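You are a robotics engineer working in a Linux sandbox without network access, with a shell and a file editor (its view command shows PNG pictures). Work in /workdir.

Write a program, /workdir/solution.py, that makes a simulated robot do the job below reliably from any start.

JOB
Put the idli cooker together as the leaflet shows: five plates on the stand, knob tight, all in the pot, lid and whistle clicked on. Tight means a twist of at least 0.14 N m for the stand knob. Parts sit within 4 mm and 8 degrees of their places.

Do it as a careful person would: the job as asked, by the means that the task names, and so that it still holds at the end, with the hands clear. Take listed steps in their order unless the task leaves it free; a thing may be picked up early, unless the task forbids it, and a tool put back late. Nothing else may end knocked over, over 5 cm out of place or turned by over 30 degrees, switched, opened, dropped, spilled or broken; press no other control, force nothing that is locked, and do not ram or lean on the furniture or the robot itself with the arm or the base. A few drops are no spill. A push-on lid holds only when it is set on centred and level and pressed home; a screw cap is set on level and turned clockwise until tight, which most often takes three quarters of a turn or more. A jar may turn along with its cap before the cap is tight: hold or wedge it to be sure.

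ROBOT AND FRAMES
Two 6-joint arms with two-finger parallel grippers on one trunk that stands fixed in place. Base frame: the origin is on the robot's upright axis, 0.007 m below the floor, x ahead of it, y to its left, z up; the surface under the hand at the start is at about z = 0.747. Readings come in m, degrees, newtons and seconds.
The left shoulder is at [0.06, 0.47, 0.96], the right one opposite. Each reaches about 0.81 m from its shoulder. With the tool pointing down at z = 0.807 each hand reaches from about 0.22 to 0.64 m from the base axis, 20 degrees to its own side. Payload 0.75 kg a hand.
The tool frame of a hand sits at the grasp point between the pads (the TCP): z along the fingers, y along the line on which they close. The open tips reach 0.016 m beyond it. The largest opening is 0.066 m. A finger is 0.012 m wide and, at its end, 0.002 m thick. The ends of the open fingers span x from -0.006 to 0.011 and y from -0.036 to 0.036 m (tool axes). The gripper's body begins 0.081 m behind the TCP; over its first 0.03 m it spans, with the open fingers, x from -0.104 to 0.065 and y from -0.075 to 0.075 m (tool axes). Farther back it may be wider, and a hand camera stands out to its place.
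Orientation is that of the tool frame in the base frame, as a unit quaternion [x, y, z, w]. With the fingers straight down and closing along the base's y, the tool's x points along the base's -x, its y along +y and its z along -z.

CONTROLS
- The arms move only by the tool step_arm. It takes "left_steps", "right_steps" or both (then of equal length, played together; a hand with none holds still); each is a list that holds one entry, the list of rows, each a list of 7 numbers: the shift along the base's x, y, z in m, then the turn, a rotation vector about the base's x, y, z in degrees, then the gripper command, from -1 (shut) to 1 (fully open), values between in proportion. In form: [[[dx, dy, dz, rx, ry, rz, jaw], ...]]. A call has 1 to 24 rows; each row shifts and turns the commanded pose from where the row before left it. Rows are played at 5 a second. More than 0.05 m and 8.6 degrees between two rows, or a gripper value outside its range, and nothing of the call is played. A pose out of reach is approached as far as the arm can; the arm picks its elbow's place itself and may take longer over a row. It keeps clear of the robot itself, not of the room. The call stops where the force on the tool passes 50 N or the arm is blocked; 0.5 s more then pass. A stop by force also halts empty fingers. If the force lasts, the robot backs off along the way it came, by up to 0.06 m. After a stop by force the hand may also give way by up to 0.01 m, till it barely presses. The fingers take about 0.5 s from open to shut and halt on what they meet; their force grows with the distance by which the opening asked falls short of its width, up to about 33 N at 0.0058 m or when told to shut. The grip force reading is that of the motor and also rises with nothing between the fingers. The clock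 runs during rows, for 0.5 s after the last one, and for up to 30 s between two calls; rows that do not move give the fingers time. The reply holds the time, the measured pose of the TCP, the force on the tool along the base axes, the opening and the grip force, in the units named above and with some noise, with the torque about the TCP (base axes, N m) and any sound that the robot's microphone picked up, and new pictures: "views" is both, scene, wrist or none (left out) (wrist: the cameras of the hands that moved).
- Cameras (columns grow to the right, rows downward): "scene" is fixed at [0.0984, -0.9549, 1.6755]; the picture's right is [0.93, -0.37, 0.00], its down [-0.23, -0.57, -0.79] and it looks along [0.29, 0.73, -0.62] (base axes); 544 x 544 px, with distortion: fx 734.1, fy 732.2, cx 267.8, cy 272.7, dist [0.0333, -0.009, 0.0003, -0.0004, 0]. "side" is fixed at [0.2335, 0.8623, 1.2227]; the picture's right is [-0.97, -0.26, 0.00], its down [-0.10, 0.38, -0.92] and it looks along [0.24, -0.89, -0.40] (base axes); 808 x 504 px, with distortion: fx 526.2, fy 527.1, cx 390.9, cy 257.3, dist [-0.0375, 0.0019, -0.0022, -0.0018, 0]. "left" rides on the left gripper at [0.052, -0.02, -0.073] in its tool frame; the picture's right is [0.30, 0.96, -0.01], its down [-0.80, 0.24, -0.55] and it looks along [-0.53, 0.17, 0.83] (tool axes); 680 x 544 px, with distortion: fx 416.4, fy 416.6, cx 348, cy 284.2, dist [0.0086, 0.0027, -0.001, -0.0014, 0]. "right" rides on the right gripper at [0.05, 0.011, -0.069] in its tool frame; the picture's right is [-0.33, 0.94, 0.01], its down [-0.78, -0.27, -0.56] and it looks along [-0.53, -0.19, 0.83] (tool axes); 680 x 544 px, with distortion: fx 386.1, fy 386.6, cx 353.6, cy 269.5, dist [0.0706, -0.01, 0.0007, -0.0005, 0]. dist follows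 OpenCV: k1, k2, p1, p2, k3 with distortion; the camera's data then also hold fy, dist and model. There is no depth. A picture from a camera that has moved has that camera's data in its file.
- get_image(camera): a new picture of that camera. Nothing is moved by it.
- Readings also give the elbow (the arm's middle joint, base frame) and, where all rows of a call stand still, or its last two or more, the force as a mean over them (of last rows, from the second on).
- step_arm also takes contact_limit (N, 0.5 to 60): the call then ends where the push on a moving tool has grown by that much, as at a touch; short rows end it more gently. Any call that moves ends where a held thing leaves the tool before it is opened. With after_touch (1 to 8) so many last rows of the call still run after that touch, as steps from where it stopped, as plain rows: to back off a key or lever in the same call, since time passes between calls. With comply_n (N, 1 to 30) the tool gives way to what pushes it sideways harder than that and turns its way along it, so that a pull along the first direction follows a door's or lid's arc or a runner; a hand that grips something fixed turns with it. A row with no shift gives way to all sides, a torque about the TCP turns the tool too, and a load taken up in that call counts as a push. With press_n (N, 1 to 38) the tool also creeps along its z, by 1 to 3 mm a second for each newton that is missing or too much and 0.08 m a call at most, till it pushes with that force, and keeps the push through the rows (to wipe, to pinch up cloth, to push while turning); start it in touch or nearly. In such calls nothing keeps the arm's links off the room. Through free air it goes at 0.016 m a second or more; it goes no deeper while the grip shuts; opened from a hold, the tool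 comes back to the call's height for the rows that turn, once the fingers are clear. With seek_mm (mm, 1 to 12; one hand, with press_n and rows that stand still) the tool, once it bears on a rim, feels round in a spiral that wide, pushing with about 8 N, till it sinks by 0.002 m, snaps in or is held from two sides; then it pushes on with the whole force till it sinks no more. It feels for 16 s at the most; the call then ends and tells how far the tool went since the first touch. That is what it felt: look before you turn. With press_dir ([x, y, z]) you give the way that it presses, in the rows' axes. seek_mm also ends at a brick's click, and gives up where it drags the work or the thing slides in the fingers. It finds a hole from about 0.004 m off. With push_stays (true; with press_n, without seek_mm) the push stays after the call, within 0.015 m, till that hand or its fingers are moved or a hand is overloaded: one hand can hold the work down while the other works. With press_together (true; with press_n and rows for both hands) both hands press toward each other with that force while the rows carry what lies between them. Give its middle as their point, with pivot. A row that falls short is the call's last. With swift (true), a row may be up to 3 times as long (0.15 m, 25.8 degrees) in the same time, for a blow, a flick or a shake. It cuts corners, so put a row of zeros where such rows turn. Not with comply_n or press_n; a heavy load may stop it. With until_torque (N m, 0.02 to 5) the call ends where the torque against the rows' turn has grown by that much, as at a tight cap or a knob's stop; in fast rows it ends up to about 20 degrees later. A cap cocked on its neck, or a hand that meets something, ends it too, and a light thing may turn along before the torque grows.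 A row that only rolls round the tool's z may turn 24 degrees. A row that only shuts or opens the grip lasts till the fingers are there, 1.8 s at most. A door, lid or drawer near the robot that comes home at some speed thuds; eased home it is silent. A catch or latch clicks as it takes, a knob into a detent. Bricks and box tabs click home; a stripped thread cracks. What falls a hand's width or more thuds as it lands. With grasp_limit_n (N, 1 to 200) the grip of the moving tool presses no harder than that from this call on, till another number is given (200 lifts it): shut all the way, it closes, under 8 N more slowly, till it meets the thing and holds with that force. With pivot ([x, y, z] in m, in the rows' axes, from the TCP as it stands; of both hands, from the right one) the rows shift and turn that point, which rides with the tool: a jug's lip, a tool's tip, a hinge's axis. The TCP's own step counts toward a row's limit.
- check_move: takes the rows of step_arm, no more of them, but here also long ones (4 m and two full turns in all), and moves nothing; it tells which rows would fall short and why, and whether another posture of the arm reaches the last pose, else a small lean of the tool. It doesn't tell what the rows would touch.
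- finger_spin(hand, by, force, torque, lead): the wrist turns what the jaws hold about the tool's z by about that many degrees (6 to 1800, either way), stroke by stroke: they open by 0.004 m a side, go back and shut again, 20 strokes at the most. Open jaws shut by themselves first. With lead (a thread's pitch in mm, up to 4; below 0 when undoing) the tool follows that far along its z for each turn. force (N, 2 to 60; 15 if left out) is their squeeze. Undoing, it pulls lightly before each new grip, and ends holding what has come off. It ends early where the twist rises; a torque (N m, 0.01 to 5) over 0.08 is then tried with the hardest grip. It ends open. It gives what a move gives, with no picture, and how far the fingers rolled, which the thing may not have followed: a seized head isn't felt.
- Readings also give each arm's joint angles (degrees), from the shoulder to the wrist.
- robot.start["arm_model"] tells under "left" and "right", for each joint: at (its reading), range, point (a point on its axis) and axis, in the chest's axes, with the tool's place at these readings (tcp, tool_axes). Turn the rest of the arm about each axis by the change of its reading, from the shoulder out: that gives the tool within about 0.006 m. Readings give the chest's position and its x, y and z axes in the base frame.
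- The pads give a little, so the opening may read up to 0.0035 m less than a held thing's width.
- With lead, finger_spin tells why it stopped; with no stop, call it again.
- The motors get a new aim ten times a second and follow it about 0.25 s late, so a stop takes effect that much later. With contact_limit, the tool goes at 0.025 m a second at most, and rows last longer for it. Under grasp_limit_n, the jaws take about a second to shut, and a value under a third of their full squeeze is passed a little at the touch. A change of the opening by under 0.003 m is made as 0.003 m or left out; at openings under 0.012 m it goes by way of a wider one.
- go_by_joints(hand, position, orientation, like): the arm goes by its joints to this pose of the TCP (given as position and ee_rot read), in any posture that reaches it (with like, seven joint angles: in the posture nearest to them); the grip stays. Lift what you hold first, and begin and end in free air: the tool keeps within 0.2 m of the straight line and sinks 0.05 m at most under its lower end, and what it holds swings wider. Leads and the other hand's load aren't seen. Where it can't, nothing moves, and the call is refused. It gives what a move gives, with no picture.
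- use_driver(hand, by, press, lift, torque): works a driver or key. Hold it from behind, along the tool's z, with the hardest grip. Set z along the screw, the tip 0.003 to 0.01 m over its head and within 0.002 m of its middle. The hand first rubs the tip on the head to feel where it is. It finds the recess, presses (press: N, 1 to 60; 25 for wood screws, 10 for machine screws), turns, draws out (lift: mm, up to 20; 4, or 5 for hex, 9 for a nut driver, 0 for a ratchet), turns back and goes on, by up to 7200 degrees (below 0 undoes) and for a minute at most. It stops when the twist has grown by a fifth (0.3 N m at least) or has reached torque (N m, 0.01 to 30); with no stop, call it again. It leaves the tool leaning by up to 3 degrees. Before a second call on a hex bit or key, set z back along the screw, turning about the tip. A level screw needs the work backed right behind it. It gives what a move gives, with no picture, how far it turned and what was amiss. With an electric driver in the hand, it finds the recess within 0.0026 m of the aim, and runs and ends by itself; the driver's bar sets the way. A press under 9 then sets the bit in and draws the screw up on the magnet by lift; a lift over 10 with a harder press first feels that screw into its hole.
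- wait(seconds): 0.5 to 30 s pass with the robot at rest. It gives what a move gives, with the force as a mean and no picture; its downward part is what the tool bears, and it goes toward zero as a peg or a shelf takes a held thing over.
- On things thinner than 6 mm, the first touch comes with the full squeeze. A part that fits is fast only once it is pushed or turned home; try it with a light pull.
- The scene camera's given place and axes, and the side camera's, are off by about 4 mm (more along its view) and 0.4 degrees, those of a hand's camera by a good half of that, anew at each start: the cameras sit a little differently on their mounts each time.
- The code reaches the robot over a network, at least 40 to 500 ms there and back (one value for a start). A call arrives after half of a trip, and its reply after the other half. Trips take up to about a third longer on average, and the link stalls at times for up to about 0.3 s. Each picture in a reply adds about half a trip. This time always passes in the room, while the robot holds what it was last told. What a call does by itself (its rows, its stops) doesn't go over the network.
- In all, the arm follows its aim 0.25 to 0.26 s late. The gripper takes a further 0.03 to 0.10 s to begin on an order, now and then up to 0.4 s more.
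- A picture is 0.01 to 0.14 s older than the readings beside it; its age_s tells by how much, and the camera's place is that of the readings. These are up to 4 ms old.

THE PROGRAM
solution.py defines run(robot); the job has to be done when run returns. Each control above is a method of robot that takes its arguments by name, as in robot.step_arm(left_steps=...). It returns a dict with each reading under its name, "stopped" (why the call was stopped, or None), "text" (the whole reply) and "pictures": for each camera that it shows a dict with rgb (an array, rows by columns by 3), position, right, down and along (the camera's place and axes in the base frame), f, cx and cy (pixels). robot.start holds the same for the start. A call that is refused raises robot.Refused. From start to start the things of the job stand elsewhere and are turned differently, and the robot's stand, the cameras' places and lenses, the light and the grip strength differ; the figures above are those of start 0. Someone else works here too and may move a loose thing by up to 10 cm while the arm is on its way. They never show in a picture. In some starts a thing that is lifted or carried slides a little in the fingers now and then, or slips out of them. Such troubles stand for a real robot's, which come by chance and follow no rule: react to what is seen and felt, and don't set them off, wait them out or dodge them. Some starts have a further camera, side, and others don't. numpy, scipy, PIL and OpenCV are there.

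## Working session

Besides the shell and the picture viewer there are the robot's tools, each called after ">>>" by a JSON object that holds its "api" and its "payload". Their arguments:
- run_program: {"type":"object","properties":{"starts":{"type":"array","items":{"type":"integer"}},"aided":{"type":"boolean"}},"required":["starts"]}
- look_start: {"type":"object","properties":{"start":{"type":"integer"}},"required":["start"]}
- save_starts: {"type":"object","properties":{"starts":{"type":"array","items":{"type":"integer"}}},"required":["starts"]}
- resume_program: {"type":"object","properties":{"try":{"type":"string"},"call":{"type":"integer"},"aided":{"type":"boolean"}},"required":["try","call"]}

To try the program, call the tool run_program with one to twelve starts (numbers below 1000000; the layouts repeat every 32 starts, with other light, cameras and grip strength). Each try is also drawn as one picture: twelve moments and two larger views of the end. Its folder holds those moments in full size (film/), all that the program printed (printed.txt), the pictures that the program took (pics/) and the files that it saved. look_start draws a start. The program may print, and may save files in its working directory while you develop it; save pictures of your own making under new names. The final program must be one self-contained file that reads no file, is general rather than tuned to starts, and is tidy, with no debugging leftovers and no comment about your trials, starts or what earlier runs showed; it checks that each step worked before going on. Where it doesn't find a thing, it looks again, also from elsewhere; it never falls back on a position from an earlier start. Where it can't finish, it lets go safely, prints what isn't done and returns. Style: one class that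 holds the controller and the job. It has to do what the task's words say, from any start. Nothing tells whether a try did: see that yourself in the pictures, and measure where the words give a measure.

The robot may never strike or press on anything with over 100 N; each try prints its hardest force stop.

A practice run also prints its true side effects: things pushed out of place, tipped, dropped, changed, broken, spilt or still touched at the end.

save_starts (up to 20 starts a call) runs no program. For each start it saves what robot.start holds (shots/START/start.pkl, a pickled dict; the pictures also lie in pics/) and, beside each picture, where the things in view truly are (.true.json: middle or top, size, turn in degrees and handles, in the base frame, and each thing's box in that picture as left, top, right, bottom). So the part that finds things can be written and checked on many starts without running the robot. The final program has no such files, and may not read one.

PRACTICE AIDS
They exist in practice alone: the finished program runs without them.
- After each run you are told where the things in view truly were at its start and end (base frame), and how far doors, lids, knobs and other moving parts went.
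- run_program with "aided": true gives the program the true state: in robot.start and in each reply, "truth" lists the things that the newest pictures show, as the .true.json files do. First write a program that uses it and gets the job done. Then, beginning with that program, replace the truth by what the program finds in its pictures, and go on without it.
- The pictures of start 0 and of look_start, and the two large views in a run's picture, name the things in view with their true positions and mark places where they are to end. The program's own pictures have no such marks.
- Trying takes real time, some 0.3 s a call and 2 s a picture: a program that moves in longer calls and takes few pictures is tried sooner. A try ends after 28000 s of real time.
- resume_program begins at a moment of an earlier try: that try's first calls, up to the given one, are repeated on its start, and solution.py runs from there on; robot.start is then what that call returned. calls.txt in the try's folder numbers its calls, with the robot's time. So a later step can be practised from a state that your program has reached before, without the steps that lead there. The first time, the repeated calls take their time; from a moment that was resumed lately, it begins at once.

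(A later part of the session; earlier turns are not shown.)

```bash
cd /workdir; cat src/p5*
```

```text
    # ------------------------------------------------------------ handling

    def grasp(self, arm, thing, grip):
        """Grips the thing with the tool at that pose in the thing's frame."""
        _, opening, arm.width = self.grips(thing)
        planned = thing.pose @ grip
        self.make_way(arm)
        self.travel(arm, raised(planned, HOVER))
        self.set_opening(arm, FULL_OPENING)
        if not self.sight(self.look(arm), thing):
            raise self.astray(thing, "isn't where it was")
        goal = thing.pose @ grip
        if apart(goal, planned) > 0.015 or abs(gap(goal, planned)[5]) > 15 * DEG:
            raise self.astray(thing, "has moved")
        self.set_opening(arm, opening)
        self.settle(arm, raised(goal, 0.028), 1.5 * MM)
        if self.lower(arm, raised(goal, MM), 3.5 * MM):
            if gap(self.tool(arm), goal)[2] > 7 * MM:
                raise self.astray(thing, "is in the fingers' way")
            goal[2, 3] = self.tool(arm)[2, 3] + 3 * MM
            self.ease(arm)
        self.settle(arm, goal)
        self.set_opening(arm, 0)
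        if abs(arm.opening - arm.width) > MM + 0.1 * arm.width:
            self.set_opening(arm, opening)
            raise self.astray(thing, "isn't between the fingers")
        miss = (inv(self.tool(arm)) @ thing.pose @ grip)[:3, 3]
        arm.held, arm.grip = thing, frame(miss * [1, 0, 1]) @ inv(grip)

    def take(self, arm, thing, grip):
        """Grips the thing and lifts it, away from what stands close."""
        self.grasp(arm, thing, grip)
        shifts = np.vstack([np.zeros(3), circle(8 * MM, 0, 8)])
        room = self.room(frame(shifts) @ thing.pose, self.skin(thing), self.others(thing))
        self.straight(arm, frame(shifts[np.minimum(room, 0.01).argmax()]) @ raised(thing.pose @ grip, 0.028), 0.04)
        self.check_hold(arm)

    def check_grip(self, arm):
        """Measures how the held thing sits in the fingers. Gives the picture of what lies beyond it."""
        view, thing = self.look(arm), arm.held
        self.check_hold(arm)
        face = self.face(thing)
        self.move(thing, self.tool(arm) @ arm.grip)
        if face.kind in PLAY:
            fits = [match(view, face.kind, raised(face.pose, -slid * MM), self.scale, spread_of(*PLAY[face.kind]), 3 * MM)
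                    for slid in (0, 4, 8, 12)]
            best = max(filter(None, fits), key=lambda fit: fit.count, default=None)
            if best:
                self.move(thing, best.pose @ inv(face.pose) @ thing.pose)
                arm.grip = inv(self.tool(arm)) @ thing.pose
        if thing is not self.lid:
            outline = cv2.convexHull(project(view, apply(thing.pose, self.skin(thing))).astype(np.int32))
            cv2.fillConvexPoly(view.clear, outline, 0)
        return view

    def let_go(self, arm, rise=HOVER):
        """Opens the hand and draws it up."""
        thing, arm.held = arm.held, None
        self.ease(arm)
        self.move(thing, self.tool(arm) @ arm.grip)
        self.set_opening(arm, self.grips(thing)[1])
        self.straight(arm, raised(self.tool(arm), rise), 0.06)
        self.set_opening(arm, FULL_OPENING)

    def put_down(self, arm, pose):
        """Sets what the hand holds on the board."""
        thing = arm.held
        self.travel(arm, raised(pose, 0.028) @ inv(arm.grip))
        self.check_grip(arm)
        goal = pose @ inv(arm.grip)
        self.settle(arm, raised(goal, 0.02), 2 * MM)
        self.lower(arm, raised(goal, -0.016))
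        if gap(self.tool(arm), goal)[2] > 0.016:
            raise RuntimeError(f"something is under the {thing.kind}")
        self.let_go(arm)
        self.move(thing, upright([*thing.pose[:2, 3], self.board], yaw_of(thing.pose)))
        if not self.sight(self.look(arm), thing):
            self.search(thing)

    def shift(self, thing):
        """Moves the thing toward a spot where the left hand can work on it. Tells whether there was a way."""
        cost, *plan = self.plan_shift(thing)
        if cost < np.inf:
            grip, pose, arm = plan
            self.take(arm, thing, grip)
            self.put_down(arm, pose)
        return cost < np.inf

    def bring(self, thing, bearable=4 * MM):
        """Passes the thing on till it stands handy for the left hand, as far as there is room."""
        for _ in range(4):
            if self.unease(thing, thing.pose[:2, 3]) < bearable or not self.shift(thing):
                break

    def fetch(self, thing, base, heights, turns=TURNS, tilts=(0,)):
        """Gets the thing into the left hand, fit to go on the base at one of the turns. Gives that turn."""
        for most in (2, 3, 5, 9):
            cost, grip, turn = self.plan_fit(thing, base, heights, turns, tilts)
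            if cost < most or not self.shift(thing) and cost < np.inf:
                self.take(self.left, thing, grip)
                return turn
        raise RuntimeError(f"the {thing.kind} can't be taken")

    def take_upright(self, thing):
        """Grips the thing, by what is on top of it, with the left hand upright."""
        grips = self.grips(thing, (0,))[0]
        self.grasp(self.left, thing, grips[abs(joints_for(self.left, thing.pose @ grips)[:, 5]).argmin()])

    def over(self, base, height, turn):
        """The tool pose that has what the left hand holds upright on the base's axis."""
        return upright(base.pose[:3, 3] + [0, 0, height * self.scale], turn) @ inv(self.left.grip)

    def height_on(self, base):
        """How high on the base the foot of what the left hand holds is, at the parts' nominal size."""
        return ((self.tool(self.left) @ self.left.grip)[2, 3] - base.pose[2, 3]) / self.scale

    def aim(self, base, face=None):
        """Measures the held thing and its base in one picture."""
        whole = base.base or base
        was = whole.pose
        if not self.sight(self.check_grip(self.left), whole, face) or apart(whole.pose, was) > 0.02:
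            raise self.astray(whole, "isn't where it was")

    def line_up(self, base, top, turn, face=None):
        """Brings what the left hand holds just over the top of the base, aiming by sight."""
        self.travel(self.left, self.over(base, top + 0.025, turn))
        for clearance in (0.012, 0.005):
            self.aim(base, face)
            self.settle(self.left, self.over(base, top + clearance, turn), clearance / 10)

    def attach(self, part, base, seat):
        part.base = base
        base.parts.append(part)
        self.move(part, upright(base.pose[:3, 3] + [0, 0, seat * self.scale], yaw_of(part.pose)))

    def detach(self, part):
        part.base.parts.pop()
        part.base = None

    def recover(self):
        """Frees the hands after a setback and finds what has gone astray."""
        for arm in self.arms:
            if arm.eased:
                self.ease(arm)
                self.straight(arm, raised(self.tool(arm), 0.025), 0.04)
            self.check_hold(arm)
            if arm.held:
                cost, _, pose = self.plan_drop(arm, arm.held, inv(arm.grip)[None], np.zeros(1))
                if cost == np.inf:
                    raise RuntimeError(f"there is no room to put the {arm.held.kind} down")
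                self.put_down(arm, pose)
        while self.strays:
            thing = self.strays[-1]
            if not (thing.kind == "plate" and apart(thing.pose, self.stand.pose) < 0.01 and self.threaded(thing)):
                self.move(thing, upright([*thing.pose[:2, 3], self.floor(thing.pose[:2, 3])], yaw_of(thing.pose)))
                self.search(thing)
            self.strays.pop()

    # ----------------------------------------------------------------- job

    def make_room(self):
        """Brings the stand to a handy spot once there is one, and the small parts out of the plates' way."""
        stand = self.stand
        if self.stack and (self.unease(stand, self.free_spots(stand)[0]) < -4 * MM).any():
            self.bring(stand)
        stays = self.stack and self.unease(stand, stand.pose[:2, 3]) < 4 * MM
        for thing in (self.knob, self.whistle):
            if apart(thing.pose, stand.pose) < (SPACINGS[thing.kind]["stand"] - 5 * MM if stays else 0.08) * self.scale:
                self.shift(thing)

    def plan_plate(self, plate, turns):
        """Plans the plate's way down the rod, at one of these turns against the plate below."""
        heights = ROD_TOP - 0.03, max(FIRST_SEAT + PLATE_STEP * len(self.stack), PALM_CLEAR)
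        return self.plan_fit(plate, self.stand, heights, yaw_of(self.face(self.stand).pose) + turns, TILTS)

    def next_plate(self):
        """The plate that is most in the stand's way or frees the best spot for it; once the stand
        is settled, the farthest, which is easiest to get at while the stack is low."""
        def urgency(plate):
            xy = plate.pose[:2, 3]
            return (30 * min(apart(plate.pose, self.stand.pose), 0.133 * self.scale) + max(0.06 - self.inset(xy), 0)
                    + max(self.unease(self.stand, xy, plate), 0) + 0.3 * np.clip(self.in_lane(self.stand, xy), 0, 0.06))
        loose = [plate for plate in self.plates if not plate.base]
        if self.stack and self.unease(self.stand, self.stand.pose[:2, 3]) < 4 * MM:
            return max(loose, key=lambda plate: norm(plate.pose[:2, 3] - self.left.shoulder[:2]))
        return min(loose, key=urgency)

    def thread_plate(self, count):
        """Puts plates on the stand till it holds that many."""
        arm, stand = self.left, self.stand
        while len(self.stack) < count:
            self.make_room()
            plate = self.next_plate()
            turns = np.array([STAGGER]) if self.stack else TURNS
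            if self.plan_plate(plate, turns)[0] > 2.5 and self.shift(plate):
                self.make_room()
            cost, grip, turn = self.plan_plate(plate, turns)
            if cost > 3.5 and self.stack:
                cost, grip, turn = self.plan_plate(plate, STAGGER * np.array([1, 3, 5]))
            if cost == np.inf:
                self.shift(stand)
                raise RuntimeError("the plate can't be taken to the stand")
            if not self.stack:
                self.locate(stand)
            self.take(arm, plate, grip)
            seat = FIRST_SEAT + PLATE_STEP * len(self.stack)
            self.travel(arm, self.over(stand, ROD_TOP + 0.022, turn))
            self.settle(arm, self.over(stand, ROD_TOP + 0.01, turn), 2 * MM)
            self.check_grip(arm)
            self.settle(arm, self.over(stand, ROD_TOP - 0.004, turn))
            if self.lower(arm, self.over(stand, ROD_TOP - 0.024, turn)):
                raise self.astray(stand, "isn't under the plate's hub")
            seated = self.lower(arm, self.over(stand, max(seat - 8 * MM, PALM_CLEAR), turn), 4 * MM)
            if self.stack and not seated:
                raise self.astray(stand, "isn't under the plate")
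            self.let_go(arm, max(ROD_TOP + 0.01 - self.height_on(stand), HOVER))
            if not self.threaded(plate):
                self.astray(stand, "")
                raise self.astray(plate, "isn't on the stand")

    def threaded(self, plate):
        """Checks by sight that the plate lies on top of those on the stand."""
        seat = FIRST_SEAT + PLATE_STEP * len(self.stack)
        was = self.stand.pose
        self.attach(plate, self.stand, seat)
        self.stack.append(plate)
        for turn in (None, 0, 70):
            view = self.look(self.left) if turn is None else self.look_at(self.left, plate.pose[:3, 3], 0.2, turn * DEG)
            fit = view and self.spot(view, self.stand)
            if fit and apart(fit.pose, was) < 0.02 and abs(fit.pose[2, 3] - plate.pose[2, 3]) < 4 * MM:
                return self.sight(view, self.stand)
        self.detach(self.stack.pop())
        return False

    def screwing_pose(self):
        """The tool upright round the knob on the stand, rolled back for a full stroke."""
        top = self.stack[-1].pose[:3, 3]
        height = (KNOB_SEAT - FIRST_SEAT - 4 * PLATE_STEP + 0.014) * self.scale + PAD
        return frame(top + [0, 0, height], hand_axes(np.arctan2(*(top - self.left.shoulder)[1::-1]) + STROKE, 0.0))

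    def start_knob(self):
        """Sets the knob on the rod and gives it its first turn."""
        arm, stand = self.left, self.stand
        self.bring(stand)
        self.fetch(self.knob, stand, [KNOB_SEAT])
        turn = yaw_of(self.screwing_pose() @ arm.grip)
        self.line_up(stand, ROD_TOP, turn)
        if not self.lower(arm, self.over(stand, KNOB_SEAT - 4 * MM, turn)):
            raise self.astray(stand, "isn't under the knob")
        self.press(arm, 8)
        self.roll(arm, -STROKE, 13.5 * DEG)
        self.check_hold(arm)
        arm.held = None
        self.attach(self.knob, stand, KNOB_SEAT)
        self.end_stroke()

    def begin_stroke(self, force):
        """Grips the knob on the rod and bears down, so that the stand doesn't turn along."""
        arm = self.left
        _, opening, width = self.grips(self.stand)
        self.settle(arm, self.screwing_pose())
        self.set_opening(arm, 0)
        if abs(arm.opening - width) > 3 * MM:
            self.set_opening(arm, opening)
            self.detach(self.knob)
            raise self.astray(self.knob, "isn't on the rod")
        self.press(arm, force)

    def end_stroke(self):
        """Lets go of the knob and rolls back. Gives how far the plates have turned along."""
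        arm, stand, was = self.left, self.stand, self.stack[-1].pose
        self.ease(arm)
        self.move(stand, frame(gap(self.tool(arm), stand.pose)[:3] * [1, 1, 0]) @ stand.pose)
        self.set_opening(arm, FULL_OPENING)
        self.roll(arm, STROKE, 22 * DEG)
        if not self.sight(self.look(arm), stand) or apart(stand.pose, was) > 0.02:
            raise self.astray(stand, "isn't where it was")
        return abs(gap(self.stack[-1].pose, was)[5])

    def tighten_knob(self):
        """Runs the knob down stroke by stroke, and then twists it tight under a firm push."""
        arm, idle = self.left, []
        if norm(gap(self.tool(arm), self.screwing_pose())[:3]) > 0.015:
            self.bring(self.stand)
            self.make_way(arm)
            self.travel(arm, raised(self.screwing_pose(), HOVER))
            if not self.sight(self.look(arm), self.stand) or apart(self.tool(arm), self.stand.pose) > 0.02:
                raise self.astray(self.stand, "isn't where it was")
        for angle in STROKE - np.arange(1, 11) * 6 * DEG:
            self.roll(arm, angle, 7 * DEG)
            idle.append(arm.twist)
        self.roll(arm, STROKE, 22 * DEG)
        for _ in range(10):
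            self.begin_stroke(6)
            self.roll(arm, -STROKE, 13.5 * DEG)
            twist = arm.twist - np.mean(idle)
            if self.end_stroke() > 30 * DEG or twist > TIGHT:
                break
        for force in (24, 30, 34, 34):
            self.begin_stroke(force)
            self.tight = self.twist_tight(force, np.mean(idle))
            self.end_stroke()
            if self.tight:
                self.straight(arm, raised(self.tool(arm), HOVER))
                return
        raise RuntimeError("the knob doesn't get tight")

    def twist_tight(self, force, idle):
        """Turns the gripped knob in small steps, feeling the twist beyond that of the idle wrist.
        Tells whether it has safely passed what counts as tight."""
        arm, twists = self.left, [0, 0, TIGHT]
        while arm.aim[5] > -STROKE + 12 * DEG:
            self.press(arm, force - 4)
            self.roll(arm, arm.aim[5] - (5 if max(twists[-2:]) > 0.6 * TIGHT else 12) * DEG, 7 * DEG)
            twists.append(arm.twist - idle)
            if np.mean(twists[-3:]) > 1.7 * TIGHT:
                return True
        return np.mean(twists[-12:]) > 1.15 * TIGHT

    def screw_knob(self):
        if not self.knob.base:
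            self.start_knob()
        if not self.tight:
            self.tighten_knob()

    def bring_pot(self):
        """Clears the pot's way and brings it to where the left hand can reach into it."""
        if self.unease(self.pot, self.pot.pose[:2, 3]) > 4 * MM:
            self.lane = self.plan_lane()
            for thing in (self.stand, self.whistle):
                if self.in_lane(thing, thing.pose[:2, 3]) > 0.015:
                    self.bring(thing)
            self.bring(self.pot, 0.02)
        if norm(self.pot.pose[:2, 3] - self.left.shoulder[:2]) > WORKING_REACH["pot"] + 0.035:
            self.shift(self.whistle)
            raise RuntimeError("the pot can't be brought close")
        self.lane = None
        self.locate(self.pot)

    def fill_pot(self):
        """Lowers the stand with its plates into the middle of the pot."""
        arm, pot, stand, top = self.left, self.pot, self.stand, self.stack[-1]
        if stand.base:
            self.detach(stand)
        if apart(stand.pose, pot.pose) > 0.02:
            self.bring_pot()
            turns = yaw_of(pot.pose) + TOP_TURN - yaw_of(top.pose) + yaw_of(stand.pose) + np.array([0, np.pi])
            turn = self.fetch(stand, pot, [RIM - 0.03, POT_FLOOR], turns)
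            self.travel(arm, self.over(pot, RIM + 0.022, turn))
            self.check_grip(arm)
            self.settle(arm, self.over(pot, RIM + 0.008, turn))
            if self.lower(arm, self.over(pot, 0.045, turn), 4 * MM):
                raise self.astray(pot, "isn't under the stand")
        else:
            turn = yaw_of(stand.pose)
            self.take_upright(stand)
        for height in (0.03, 0.012, 0.012, 0.012, 0.012):
            self.aim(pot)
            if arm.eased and apart(stand.pose, pot.pose) < 2 * MM:
                break
            self.ease(arm)
            self.settle(arm, self.over(pot, height, turn))
            if height < 0.02:
                self.lower(arm, self.over(pot, POT_FLOOR - 8 * MM, turn), 1.6 * MM)
        self.let_go(arm)
        self.attach(stand, pot, POT_FLOOR)
        view = self.look(arm)
        rim = match(view, "pot", pot.pose, self.scale, spread_of(*LOOSENESS["pot"]))
        plate = match(view, "plate", top.pose, self.scale, spread_of(*LOOSENESS["plate"]))
        if not (rim and plate):
            raise self.astray(pot, "doesn't show the plates inside")
        pot.pose, top.pose = rim.pose, plate.pose
        if apart(rim.pose, plate.pose) > 2.5 * MM:
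            raise RuntimeError("the stand is off the pot's middle")

    def click_on(self, part, base, top, seat, face):
        """Sets the part on its base and presses till it snaps in."""
        arm = self.left
        if norm(self.pot.pose[:2, 3] - arm.shoulder[:2]) > WORKING_REACH["stand"]:
            self.bring(self.pot)
        turn = self.fetch(part, base, [seat], tilts=TILTS[:3 + (part is self.lid)])
        for _ in range(3):
            self.line_up(base, top, turn, face)
            snaps, deep = self.snaps, self.over(base, seat - 8 * MM, turn)
            self.lower(arm, deep, 2 * MM)
            if self.snaps == snaps:
                self.press(arm, 34 if self.height_on(base) < seat + 5 * MM else 8)
            if self.snaps == snaps:
                if not self.holds_fast(face):
                    continue
                self.lower(arm, deep)
                self.press(arm, 28)
            self.let_go(arm)
            self.attach(part, base, seat)
            self.sight(self.look(arm), self.pot)
            return
        raise RuntimeError(f"the {part.kind} doesn't click on")

    def holds_fast(self, face):
        """Lifts the held part a little and tells whether what shows under it comes along."""
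        arm = self.left
        self.ease(arm)
        start = self.tool(arm)
        self.straight(arm, raised(start, 0.018), 0.03)
        lifted = self.tool(arm) @ inv(start) @ face.pose
        fit = match(self.check_grip(arm), face.kind, lifted, self.scale, spread_of(*LOOSENESS[face.kind]))
        return bool(fit and fit.pose[2, 3] > (lifted[2, 3] + face.pose[2, 3]) / 2)

    def persist(self, step):
        """Tries a step till it is done, recovering from setbacks. Tells whether it was done."""
        for _ in range(7):
            try:
                self.recover()
                step()
                return True
            except (RuntimeError, self.robot.Refused) as setback:
                print(f"Setback: {setback}.")
        return False

    def work(self):
        steps = [("finding the parts", self.survey),
                 *((f"plate {count} on the stand", partial(self.thread_plate, count)) for count in range(1, 6)),
                 ("knob tight", self.screw_knob),
                 ("all in the pot", self.fill_pot),
                 ("lid clicked on", lambda: self.click_on(self.lid, self.pot, RIM, LID_SEAT, self.stack[-1])),
                 ("whistle clicked on", lambda: self.click_on(self.whistle, self.lid, PIN_TOP, WHISTLE_SEAT, self.lid))]
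        while steps and self.persist(steps[0][1]):
            steps.pop(0)
        self.strays.clear()
        for arm in self.arms:
            self.persist(partial(self.park, arm))
        print("Not done: " + ", ".join(what for what, _ in steps) + "." if steps else "The idli cooker is put together.")
```

```bash
cd /workdir; cat src/p1* src/p3*
```

```text
# ---------------------------------------------------------------- geometry

def rot(vec):
    """Rotation matrices of rotation vectors (radians)."""
    vec = np.asarray(vec, float)
    return Rotation.from_rotvec(vec.reshape(-1, 3)).as_matrix().reshape(vec.shape[:-1] + (3, 3))


def rotvec(mat):
    return Rotation.from_matrix(mat).as_rotvec()


def frame(pos=(0, 0, 0), mat=np.eye(3)):
    """4 x 4 poses from positions and rotation matrices."""
    pos, mat = np.asarray(pos, float), np.asarray(mat, float)
    out = np.zeros(np.broadcast_shapes(pos.shape[:-1], mat.shape[:-2]) + (4, 4))
    out[..., :3, :3], out[..., :3, 3], out[..., 3, 3] = mat, pos, 1
    return out


def upright(pos, yaw=0.0):
    return frame(pos, rot(np.asarray(yaw)[..., None] * [0, 0, 1]))


def apply(pose, points):
    """Points given in the frame of a pose, or of each of several poses, in the outer frame."""
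    origin = pose[:3, 3] if pose.ndim == 2 else pose[..., None, :3, 3]
    return np.asarray(points, float) @ np.swapaxes(pose[..., :3, :3], -1, -2) + origin


def nudged(pose, step):
    """The pose shifted by step[:3] and turned in place by step[3:]."""
    step = np.asarray(step, float)
    return frame(pose[..., :3, 3] + step[..., :3], rot(step[..., 3:]) @ pose[..., :3, :3])


def raised(pose, height):
    return frame([0, 0, height]) @ pose


def gap(a, b):
    """The step that takes pose b to pose a."""
    turn = rotvec(a[..., :3, :3] @ np.swapaxes(b[..., :3, :3], -1, -2))
    return np.concatenate([a[..., :3, 3] - b[..., :3, 3], turn], -1)


def wrap(angle, period=2 * np.pi):
    return (angle + period / 2) % period - period / 2


def yaw_of(pose):
    return np.arctan2(pose[1, 0] - pose[0, 1], pose[0, 0] + pose[1, 1])


def tilt_of(pose):
    return np.arccos(np.clip(pose[2, 2], -1, 1))


def apart(a, b):
    """Level distance between two poses."""
    return norm(a[:2, 3] - b[:2, 3])


def spread_of(level, height, tilt):
    """How far a round thing's pose may be off, from millimetres and degrees."""
    return np.array([level * MM, level * MM, height * MM, tilt * DEG, tilt * DEG, 0.1 * DEG])


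def circle(radius, height, count):
    a = np.arange(count) * 2 * np.pi / count
    return np.c_[radius * np.cos(a), radius * np.sin(a), np.full(count, height)]


# -------------------------------------------------------------- kinematics

def read_arm(start, hand):
    """The arm's chain in the base frame."""
    model = start["arm_model"][hand]
    chest = frame(start["chest position"], np.array(start["chest axes"]).T)
    axes = np.array(model["axis"])[JOINTS] @ chest[:3, :3].T
    tool = frame(model["tcp"], rot(rotvec(np.array(model["tool_axes"]).T)))
    points = apply(chest, np.array(model["point"])[JOINTS])
    return Record(name=hand, at=np.radians(model["at"])[JOINTS], points=points,
                  limits=np.radians(model["range"])[JOINTS], shoulder=points[1],
                  axes=axes / norm(axes, axis=1)[:, None], tool=chest @ tool)


def chain(arm, q):
    """Tool poses, and each joint's point and axis, for joint angles q."""
    q = np.asarray(q, float)
    turns = rot((q - arm.at)[..., None] * arm.axes)
    links = frame(arm.points - (turns @ arm.points[..., None])[..., 0], turns)
    for i in range(1, 6):
        links[..., i, :, :] = links[..., i - 1, :, :] @ links[..., i, :, :]
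    points = (links[..., :3, :3] @ arm.points[..., None])[..., 0] + links[..., :3, 3]
    axes = (links[..., :3, :3] @ arm.axes[..., None])[..., 0]
    return links[..., 5, :, :] @ arm.tool, points, axes


def jacobian(arm, q):
    tool, points, axes = chain(arm, q)
    return np.vstack([np.cross(axes, tool[:3, 3] - points).T, axes.T])


def gravity_torques(arm, q):
    """Rough torques of the links' own weight on the joints."""
    tool, points, axes = chain(arm, q)
    ends = np.concatenate([points[..., 1:, :], tool[..., None, :3, 3]], -2)
    weights = 9.81 * LINK_MASSES
    beyond = np.triu(np.ones((6, 6))) * weights
    moments = beyond @ ((points + ends) / 2) - beyond.sum(1)[:, None] * points
    return (axes * np.cross(moments, [0, 0, -1])).sum(-1)


def sag(arm, q):
    return GIVE * gravity_torques(arm, q)


def friction(arm, q):
    return FRICTION + LOAD_FRICTION * abs(gravity_torques(arm, q))


def true_tool(arm, q, faults):
    """Where the tool truly is at readings q, given the arm's faults (see FAULT_SPREAD)."""
    angles = (q + faults[..., 12:18] + faults[..., 18:24] * np.sin(q)
              + faults[..., 24:30] * np.cos(q) + faults[..., 30:36] * gravity_torques(arm, q))
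    seat = nudged(frame(arm.shoulder), faults[..., 6:12]) @ frame(-arm.shoulder)
    return seat @ chain(arm, angles)[0]


def solve_joints(arm, tool):
    """Joint angles (elbow up, wrist bent down) for tool poses; stretched where too far."""
    side = arm.axes[0, 2]
    upper = norm(arm.points[2] - arm.points[1])
    fore = norm(arm.points[4] - arm.points[2])
    wrist = tool[..., :3, 3] - norm(arm.tool[:3, 3] - arm.points[4]) * tool[..., :3, 2] - arm.shoulder
    heading = np.arctan2(wrist[..., 1], wrist[..., 0])
    span = norm(wrist, axis=-1)
    rise = np.arcsin(wrist[..., 2] / span)
    at_shoulder = np.arccos(np.clip((upper**2 + span**2 - fore**2) / (2 * upper * span), -1, 1))
    bend = np.arccos(np.clip((span**2 - upper**2 - fore**2) / (2 * upper * fore), -1, 1))
    pitch = bend - rise - at_shoulder
    forearm = rot(heading[..., None] * [0, 0, 1]) @ rot(pitch[..., None] * [0, 1, 0])
    m = np.swapaxes(forearm, -1, -2) @ tool[..., :3, :3]
    crank = np.arccos((arm.points[2] - arm.points[1])[2] / upper) - arm.at[1]
    q = np.stack([side * heading, np.pi / 2 - rise - at_shoulder - crank, bend + crank,
                  side * np.arctan2(m[..., 1, 2], -m[..., 2, 2]), np.arccos(np.clip(m[..., 0, 2], -1, 1)),
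                  side * np.arctan2(m[..., 0, 1], -m[..., 0, 0])], -1)
    return q


def joints_for(arm, tool):
    """The readings at which the tool truly stands at these poses."""
    q = solve_joints(arm, tool)
    for _ in range(3):
        q = solve_joints(arm, chain(arm, q)[0] @ inv(true_tool(arm, q, arm.faults)) @ tool)
    return q


def leeway(arm, q):
    """How far postures are from a joint's limit, a straight elbow or a straight wrist."""
    limits = np.minimum(q - arm.limits[:, 0], arm.limits[:, 1] - q).min(-1) - 5 * DEG
    return np.minimum.reduce([limits, q[..., 2] - 27 * DEG, q[..., 4] - 14 * DEG, 100 * DEG - abs(q[..., 3])])


def hand_axes(heading, tilt):
    """Fingers down, leaning by tilt toward the heading, and closing across it."""
    heading, tilt = np.asarray(heading)[..., None], np.asarray(tilt)[..., None]
    return rot(heading * [0, 0, 1]) @ rot(tilt * [0, -1, 0]) @ TOOL_DOWN


def finger_corners(opening, side):
    """Cross-sections of a finger from its tip up, in the tool frame."""
    sections = [(16, -2.5, 9.5, 3), (4, -8, 13, 8), (-10, -14, 18, 14), (-28, -22, 24, 22),
                (-45, -28, 29, 30), (-65, -24, 24, 34)]
    return np.array([[x * MM, side * (opening / 2 + y * MM), z * MM]
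                     for z, low, high, thick in sections for x in (low, (low + high) / 2, high) for y in (0, thick)])


def hand_points(opening):
    """Points that fill the fingers and the hand, in the tool frame."""
    boxes = [list(product(*(np.linspace(a, b, 2 + int((b - a) / 0.028)) for a, b in box))) for box in HAND_BOXES]
    return np.vstack([finger_corners(opening, -1), finger_corners(opening, 1), *boxes])


def glide(start, end, extra_turn=0.0, spacing=0.01):
    """Poses along a straight line that turn about the vertical and blend their lean."""
    turn = yaw_of(end @ inv(start)) + extra_turn
    lean = rotvec((rot([0, 0, turn]) @ start[:3, :3]).T @ end[:3, :3])
    shift = end[:3, 3] - start[:3, 3]
    t = np.linspace(0, 1, 2 + int(max(norm(shift), 0.15 * (abs(turn) + norm(lean))) / spacing))[:, None]
    return frame(start[:3, 3] + t * shift, rot(t * [0, 0, turn]) @ start[:3, :3] @ rot(t * lean))


# ------------------------------------------------------------- calibration

def whitener(info, floor):
    """Square root of an information matrix after adding independent noise."""
    capped = np.linalg.solve(np.eye(6) + info * floor**2, info)
    values, vectors = np.linalg.eigh((capped + capped.T) / 2)
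    return np.sqrt(np.maximum(values, 0))[:, None] * vectors.T


def calibrate(arms, sightings, scale, board):
    """Adjusts the arms' faults, the parts' size, the board's height and the things' poses
    so that all sightings agree and most things lie flat. Gives the size and the height."""
    things = list({id(s.thing): s.thing for s in sightings}.values())
    index = {id(thing): i for i, thing in enumerate(things)}
    count = len(FAULT_SPREAD)
    first = len(arms) * count + 2
    steps = np.vstack([np.zeros(count + 1), np.eye(count + 1) * 1e-6])
    for soft in (30, 10, 4, 3, 3):
        size = first + 6 * len(things)
        normal, pull = np.zeros((size, size)), np.zeros(size)

        def add(columns, slopes, miss, robust=True):
            weight = 1 / (1 + miss @ miss / soft**2) if robust else 1
            normal[np.ix_(columns, columns)] += weight * slopes.T @ slopes
            pull[columns] += weight * slopes.T @ miss

        add([0, 1], np.diag([1 / 0.03, 1 / 0.02]), np.array([(scale - 1) / 0.03, 0]), False)
        for number, arm in enumerate(arms):
            own = 2 + number * count + np.arange(count)
            add(own, np.diag(1 / FAULT_SPREAD), arm.faults / FAULT_SPREAD, False)
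            seen = [s for s in sightings if s.arm is arm]
            if not seen:
                continue
            faults = (arm.faults + steps[:, 1:])[:, None]
            relative = np.array([s.relative for s in seen])
            relative = frame(relative[:, :3, 3] * (scale + steps[:, :1, None]), relative[:, :3, :3])
            poses = (true_tool(arm, np.array([s.q for s in seen]), faults)
                     @ nudged(np.array([s.mount for s in seen]), faults[..., :6]) @ relative)
            target = np.broadcast_to([s.thing.pose for s in seen], poses.shape)
            misses = gap(poses.reshape(-1, 4, 4), target.reshape(-1, 4, 4)).reshape(len(steps), -1, 6)
            for k, s in enumerate(seen):
                slopes = np.c_[(misses[1:, k] - misses[0, k]).T / 1e-6, -np.eye(6)]
                s.miss = s.weight @ misses[0, k]
                add(np.r_[0, own, first + 6 * index[id(s.thing)] + np.arange(6)], s.weight @ slopes, s.miss)
        for i, thing in enumerate(things):
            own = first + 6 * i + np.arange(6)
            add(own, np.eye(6) * 3, np.zeros(6))
            add(own[3:5], np.eye(2) / (0.1 * DEG), np.array([-thing.pose[1, 2], thing.pose[0, 2]]) / (0.1 * DEG))
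            add([1, own[2]], np.array([[-1, 1]]) / (0.2 * MM), np.array([thing.pose[2, 3] - board]) / (0.2 * MM))
        change = -np.linalg.solve(normal, pull)
        scale, board = scale + change[0], board + change[1]
        for number, arm in enumerate(arms):
            arm.faults = arm.faults + change[2 + number * count:][:count]
        for i, thing in enumerate(things):
            thing.pose = nudged(thing.pose, change[first + 6 * i:][:6])
    return scale, board
```

```bash
cd /workdir; sed -n 282,342p src/p4*; cat dev/t1.py dev/lib.py dev/full.py dev/mk.sh dev/ed.py
```

```text
                    continue
                from_ends = norm(poses[:, None, :3, 3] - np.array([start, goal])[:, :3, 3], axis=2)
                wanted = np.minimum((np.minimum(ends, 0.02) - 2 * MM + 0.03 * from_ends).min(1), 0.02)
                lowest = apply(poses, points)[..., 2].min(1)
                spare_room = min((self.room(poses, points, things) - wanted).min(),
                                 lowest.min() + MM - min(lowest[0], lowest[-1], self.board + 0.015))
                if spare_room >= 0:
                    return poses
                if spare_room > best_room + MM:
                    best, best_room = poses, spare_room
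        return best

    def travel(self, arm, goal):
        """Goes to the goal round what is in the way."""
        for speed in (1, 0.5):
            poses = self.route(arm, goal)
            if poses is None:
                raise RuntimeError("there is no free way for the hand")
            arrived = self.trace(arm, poses, speed * (0.1 if arm.held else 0.17))
            self.check_hold(arm)
            if arrived:
                if not arm.held:
                    arm.aim = arm.aim + 0.7 * (arm.q - sag(arm, arm.q) + arm.slack - arm.aim)
                return
            self.straight(arm, raised(self.tool(arm), 0.02))
        raise RuntimeError("the arm was stopped on its way")

    def park(self, arm):
        goal = frame([0.34, 0.46 * np.sign(arm.shoulder[1]), 1.06], hand_axes(0.0, 0.0))
        if norm(gap(goal, self.tool(arm))[:3]) > 0.04:
            self.travel(arm, goal)

    def make_way(self, arm):
        """Gets the other arm out of this one's way."""
        self.park(self.right if arm is self.left else self.left)

    def grips(self, thing, tilts=TILTS):
        """Tool poses that grip the thing, in its own frame, the opening to come with, and the width."""
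        kind, seat = (("knob", KNOB_SEAT) if self.knob.base is thing else
                      ("lid", LID_SEAT) if self.lid.base is thing else (thing.kind, 0))
        height, offset, opening, width = np.array(GRIPS[kind]) * MM
        radii = (-RIM_RADIUS, RIM_RADIUS) if kind == "pot" else (0,)
        turns, tilts, radii = np.array(list(product(TURNS, tilts, radii))).T
        axes = hand_axes(turns, tilts)
        heights = self.scale * (height + seat) + 2 * MM * np.sin(tilts)
        points = np.outer(heights, [0, 0, 1]) + self.scale * radii[:, None] * axes[:, :, 1] - axes @ [offset, 0, PAD]
        off_handles = (radii == 0) | (abs(np.cos(turns)) > 0.6)
        return frame(points, axes)[off_handles], opening, width * self.scale

    def effort(self, arm, tools, heavy=False):
        """How awkward it is to come down into these tool poses; infinite where it can't be done."""
        q = joints_for(arm, np.array([tools, raised(tools, HOVER)]))
        elbow = q[..., 2].min(0)
        cost = (np.arccos(np.clip(-tools[..., 2, 2], -1, 1)) + 0.5 * abs(q[0, ..., 3]) + 0.12 * q[0, ..., 5] ** 2
                + 4 * np.maximum(60 * DEG - elbow, 0) ** 2)
        return np.where((leeway(arm, q).min(0) > 2 * DEG) & (elbow > heavy * 42 * DEG), cost, np.inf)

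    def grip_costs(self, arm, thing, pose, grips, opening, base=None):
        """What speaks against each grip with the thing at that pose."""
        room = self.room(pose @ grips, hand_points(opening), self.others(thing, base))
        heavy = thing is self.pot or len(thing.parts) > 2
# plate fits in the job's pictures against the truth
from lib import *
import sys,time
def one(run):
    L=load(run); out=[]
    for k,e in enumerate(L):
        if not e.get('state') or k==0 or e['tag'].startswith('survey') or 'search' in e['tag']: continue
        (h,st),=e['state'].items()
        if st['held'] in('pot','whistle'): continue
        P=[(n,p) for n,p in st['things'].items() if n.startswith('plate')]
        if not(st['held'] or '').startswith(('plate','stand')) and min(apart(p,st['tool']) for n,p in P)>.02: continue
        d,v=at(run,k); a=v.arm; sp=LOOSENESS['plate']; what='free'
        if a.held and a.held.kind in('plate','stand'):
            top=max([p for p in d.plates if apart(p.pose,a.held.pose)<.01],key=lambda p:p.pose[2,3]); g=d.tool(a)@a.grip@inv(a.held.pose)@top.pose; sp=PLAY['plate']; what='held '+a.held.kind
        else:
            g=max([p for n,p in P if apart(p,st['tool'])<.02],key=lambda p:p[2,3]); what='stack' if g[2,3]>d.board+.008 else 'free'
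            if a.held: d.check_grip(a); what+=' under '+a.held.kind
            elif 'stroke' in e['tag']: what='stroke'
        t0=time.time(); f=match(v,'plate',g,d.scale,spread_of(*sp)); dt=time.time()-t0
        T=[t for t in v.truth if t['name']=='idli plate']
        if not T: continue
        t=min(T,key=lambda t:norm(np.array(t['centre'])-[0,0,.015]-(f.pose if f else g)[:3,3]))
        out.append((what,run,k,f and (len(f.holes),f.share,wrap(yaw_of(f.pose)/DEG-t['yaw']+90,120),tilt_of(f.pose)/DEG-t['tilt'],*(apply(f.pose,[0,0,.0152*d.scale])-t['centre'])*1e3),dt))
    if not out: return []
    m=np.median([o[3] for o in out if o[3]],0)*[0,0,1,0,1,1,1]
    return [(w,r,k,f and tuple(np.array(f)-m),dt) for w,r,k,f,dt in out]
if __name__=='__main__':
    from multiprocessing import Pool
    runs=[os.path.basename(r) for a in sys.argv[1:] for r in sorted(glob.glob('/workdir/runs/%s*'%a))]
    R=sum(Pool(2).map(one,runs,1),[])
    for w in sorted({r[0] for r in R}):
        X=np.array([r[3] for r in R if r[0]==w and r[3]])
        print(w,len(X),'holes>=%d share>=%.2f'%(X[:,0].min(),X[:,1].min()),'rms',np.sqrt((X[:,2:]**2).mean(0)),'max',abs(X[:,2:]).max(0),'FAIL',['%s:%d'%(r[1].replace('_start','s'),r[2]) for r in R if r[0]==w and not r[3]][:6],
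          'BAD',['%s:%d'%(r[1].replace('_start','s'),r[2]) for r in R if r[0]==w and r[3] and (abs(np.array(r[3][2:]))>[2.5,1.5,2.5,2.5,2.5]).any()][:6])
    print('time',np.mean([r[4] for r in R]))
import os
os.environ['OMP_NUM_THREADS']='1'; os.environ['OPENBLAS_NUM_THREADS']='1'
from common import *
_s=''.join(open(_f).read() for _f in sorted(glob.glob('/workdir/src/p*.py'))); open('/tmp/all.py','w').write(_s); exec(compile(_s,'/tmp/all.py','exec'))
np.set_printoptions(linewidth=220,suppress=True,precision=2)
def mkview(p):
    rgb=p['rgb'] if p.get('rgb') is not None else rd(p['file'])
    T=frame(p['position'],rot(rotvec(np.array([p['right'],p['down'],p['along']]).T)))
    return Record(rgb=rgb,read=T,pose=T,focal=np.array([p['f'],p['fy']]),centre=np.array([p['cx'],p['cy']]),dist=np.array(p['dist'],float),spots=dark_spots(rgb))
KIND={'idli plate':'plate','idli stand':'stand','stand knob':'knob','whistle':'whistle','idli pot lid':'lid','idli pot':'pot'}
class Fake:
    def __init__(s,start): s.start=start
def replay(run,tags=None):
    """views with the run's last calibration, and the truth"""
    L=load(run)
    def rep(e): r=dict(e['rep']); r['pictures']={c:withrgb(p) for c,p in r['pictures'].items() if c in('left','right')}; return r
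    d=IdliCooker(Fake(rep(L[0]))); V=[]; T={}
    for e in L:
        for h,st in e.get('state',{}).items(): getattr(d,h).faults=st['faults']; d.scale=st['scale']; d.board=st['board']
    for k,e in enumerate(L):
        for t in e['rep'].get('truth',[]):
            if t['name'] in KIND and t['name']!='idli plate': T[KIND[t['name']]]=t
            if t['name']=='green board': T['board']=t
        for h in e.get('state',{}):
            if k and (tags is None or e['tag'].startswith(tags)):
                r=rep(e); d.read(r); v=d.view_of(getattr(d,h),r); v.tag=e['tag']; v.k=k; v.T=dict(T); v.truth=r.get('truth'); V.append(v)
    return d,V
def tguess(d,v,kind):
    t=v.T[kind]; return upright([*t['centre'][:2],t['foot_top_z'][0]-v.T['board']['foot_top_z'][1]+d.board],np.radians(t['yaw']))
def draw(v,pose,circles,scale,im=None,col=(255,0,255),z=1):
    im=v.rgb.copy() if im is None else im
    for r,h in circles:
        for p in project(v,apply(pose,scale*circle(r*MM,h*MM,60))): cv2.circle(im,(int((p[0]+.5)*z),int((p[1]+.5)*z)),1,col,-1)
    return im
def crop(v,pose,circles,scale,size=400,pad=1.25):
    px=project(v,apply(pose,scale*np.vstack([circle(r*MM,h*MM,30) for r,h in circles]))); c=(px.min(0)+px.max(0))/2; w=(px.max(0)-px.min(0)).max()*pad
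    z=size/w; M=np.array([[z,0,size/2-c[0]*z],[0,z,size/2-c[1]*z]]); im=cv2.warpAffine(v.rgb,M,(size,size),flags=cv2.INTER_CUBIC)
    im=(255*(im/255.)**0.6).astype(np.uint8)
    for i,(r,h) in enumerate(circles):
        for p in project(v,apply(pose,scale*circle(r*MM,h*MM,40)))@M[:,:2].T+M[:,2]: cv2.circle(im,(int(round(p[0])),int(round(p[1]))),1,[(255,0,255),(0,255,255),(255,255,0),(0,0,255),(255,0,0)][i%5],-1)
    return im
RUNS=['008_start%d'%s for s in (1,2,5,9,12,20,27,31)]+['007_start19']
_L={}
def at(run,k):
    """the controller as it was at log entry k, and that view"""
    if run not in _L: _L.clear(); _L[run]=load(run+'*' if '_' not in run else run)
    L=_L[run]
    def rep(e): r=dict(e['rep']); r['pictures']={c:withrgb(p) for c,p in r['pictures'].items() if c in('left','right')}; return r
    if 'arm_model' in L[0]['rep'] and len([c for c in L[0]['rep']['pictures'] if c in('left','right')])==2: d=IdliCooker(Fake(rep(L[0])))
    else: d=IdliCooker.__new__(IdliCooker)
    cps=sorted((int(f[:-4].split('_')[-1]),f) for f in glob.glob('/workdir/runs/%s/cp_*'%(run+'*' if '_' not in run else run)))
    cps=[f for n,f in cps if n<=k]
    if cps: d.__dict__.update(pickle.load(open(cps[-1],'rb')))
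    e=L[k]; (h,st),=e['state'].items(); arm=getattr(d,h)
    arm.faults=st['faults']; d.scale=st['scale']; d.board=st['board']; d.outline=st['outline']
    for t in d.things: t.pose=st['things'][t.name]
    arm.held=next((t for t in d.things if t.name==st['held']),None); arm.grip=st['grip']; arm.width=0
    r=rep(e); d.read(r); v=d.view_of(arm,r); v.k=k; v.truth=r.get('truth'); d.look=lambda a:v
    return d,v
def overlay(d,v,things,z=1.5,gamma=.7):
    im=(255*(v.rgb/255.)**gamma).astype(np.uint8); im=cv2.resize(im,None,fx=z,fy=z,interpolation=cv2.INTER_CUBIC)
    for c in cv2.findContours(cv2.resize(v.clear,None,fx=z,fy=z),cv2.RETR_LIST,cv2.CHAIN_APPROX_NONE)[0]: cv2.polylines(im,[c],True,(255,255,0),1)
    for x,y,s in v.spots: cv2.circle(im,(int((x+.5)*z),int((y+.5)*z)),int(s*z*2),(0,255,255),1)
    for kind,pose in things:
        for _,_,c in OUTLINES[kind]: draw(v,pose,c,d.scale,im,z=z)
        if kind=='plate':
            for p in project(v,apply(pose,d.scale*HOLES)): cv2.drawMarker(im,(int((p[0]+.5)*z),int((p[1]+.5)*z)),(255,0,0),cv2.MARKER_CROSS,9)
    return im
def fs(f): return f and '<%.1f %.1f %.1f y%.0f t%.1f> n%d sh%.2f h%d'%(*(f.pose[:3,3]*1e3),yaw_of(f.pose)/DEG,tilt_of(f.pose)/DEG,f.count,f.share,len(f.holes))
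def main(d):
    if d.resumed:
        skip=[len(d.done)]; keep=d.persist
        def persist(step):
            if skip[0]: skip[0]-=1; return True
            return keep(step)
        d.persist=persist
    d.work()
    if d.truth: d.tag='end'; d.call('get_image',camera='scene')
#!/bin/bash
cd /workdir/dev
cat /workdir/src/p*.py /workdir/dev/devbase.py "$@" > /workdir/solution.py
if [ -n "$CP" ]; then python3 -c "
import base64,zlib,glob
f=glob.glob('/workdir/runs/$CP')[0]; import sys; print(f,file=sys.stderr)
print('STATE=%r'%base64.b64encode(zlib.compress(open(f,'rb').read())))" >> /workdir/solution.py; fi
python3 -m py_compile /workdir/solution.py
import glob,re
def sub(old,new,count=1):
    hits=[p for p in sorted(glob.glob('/workdir/src/p*.py')) if old in open(p).read()]
    assert len(hits)==1 and (count==0 or open(hits[0]).read().count(old)==count),(hits,old)
    s=open(hits[0]).read(); open(hits[0],'w').write(s.replace(old,new))
def redef(new):
    """replaces the function or method named in the first def of the text"""
    new=new.lstrip('\n'); ind,name=re.match(r'( *)def (\w+)',new).groups()
    for p in sorted(glob.glob('/workdir/src/p*.py')):
        s=open(p).read(); m=re.search(r'^%sdef %s\(.*?\n(?=\n+%s\S|\n+\S|\Z)'%(ind,name,ind),s,re.S|re.M)
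        if m: open(p,'w').write(s[:m.start()]+new+s[m.end():]); return
    raise KeyError(name)
```

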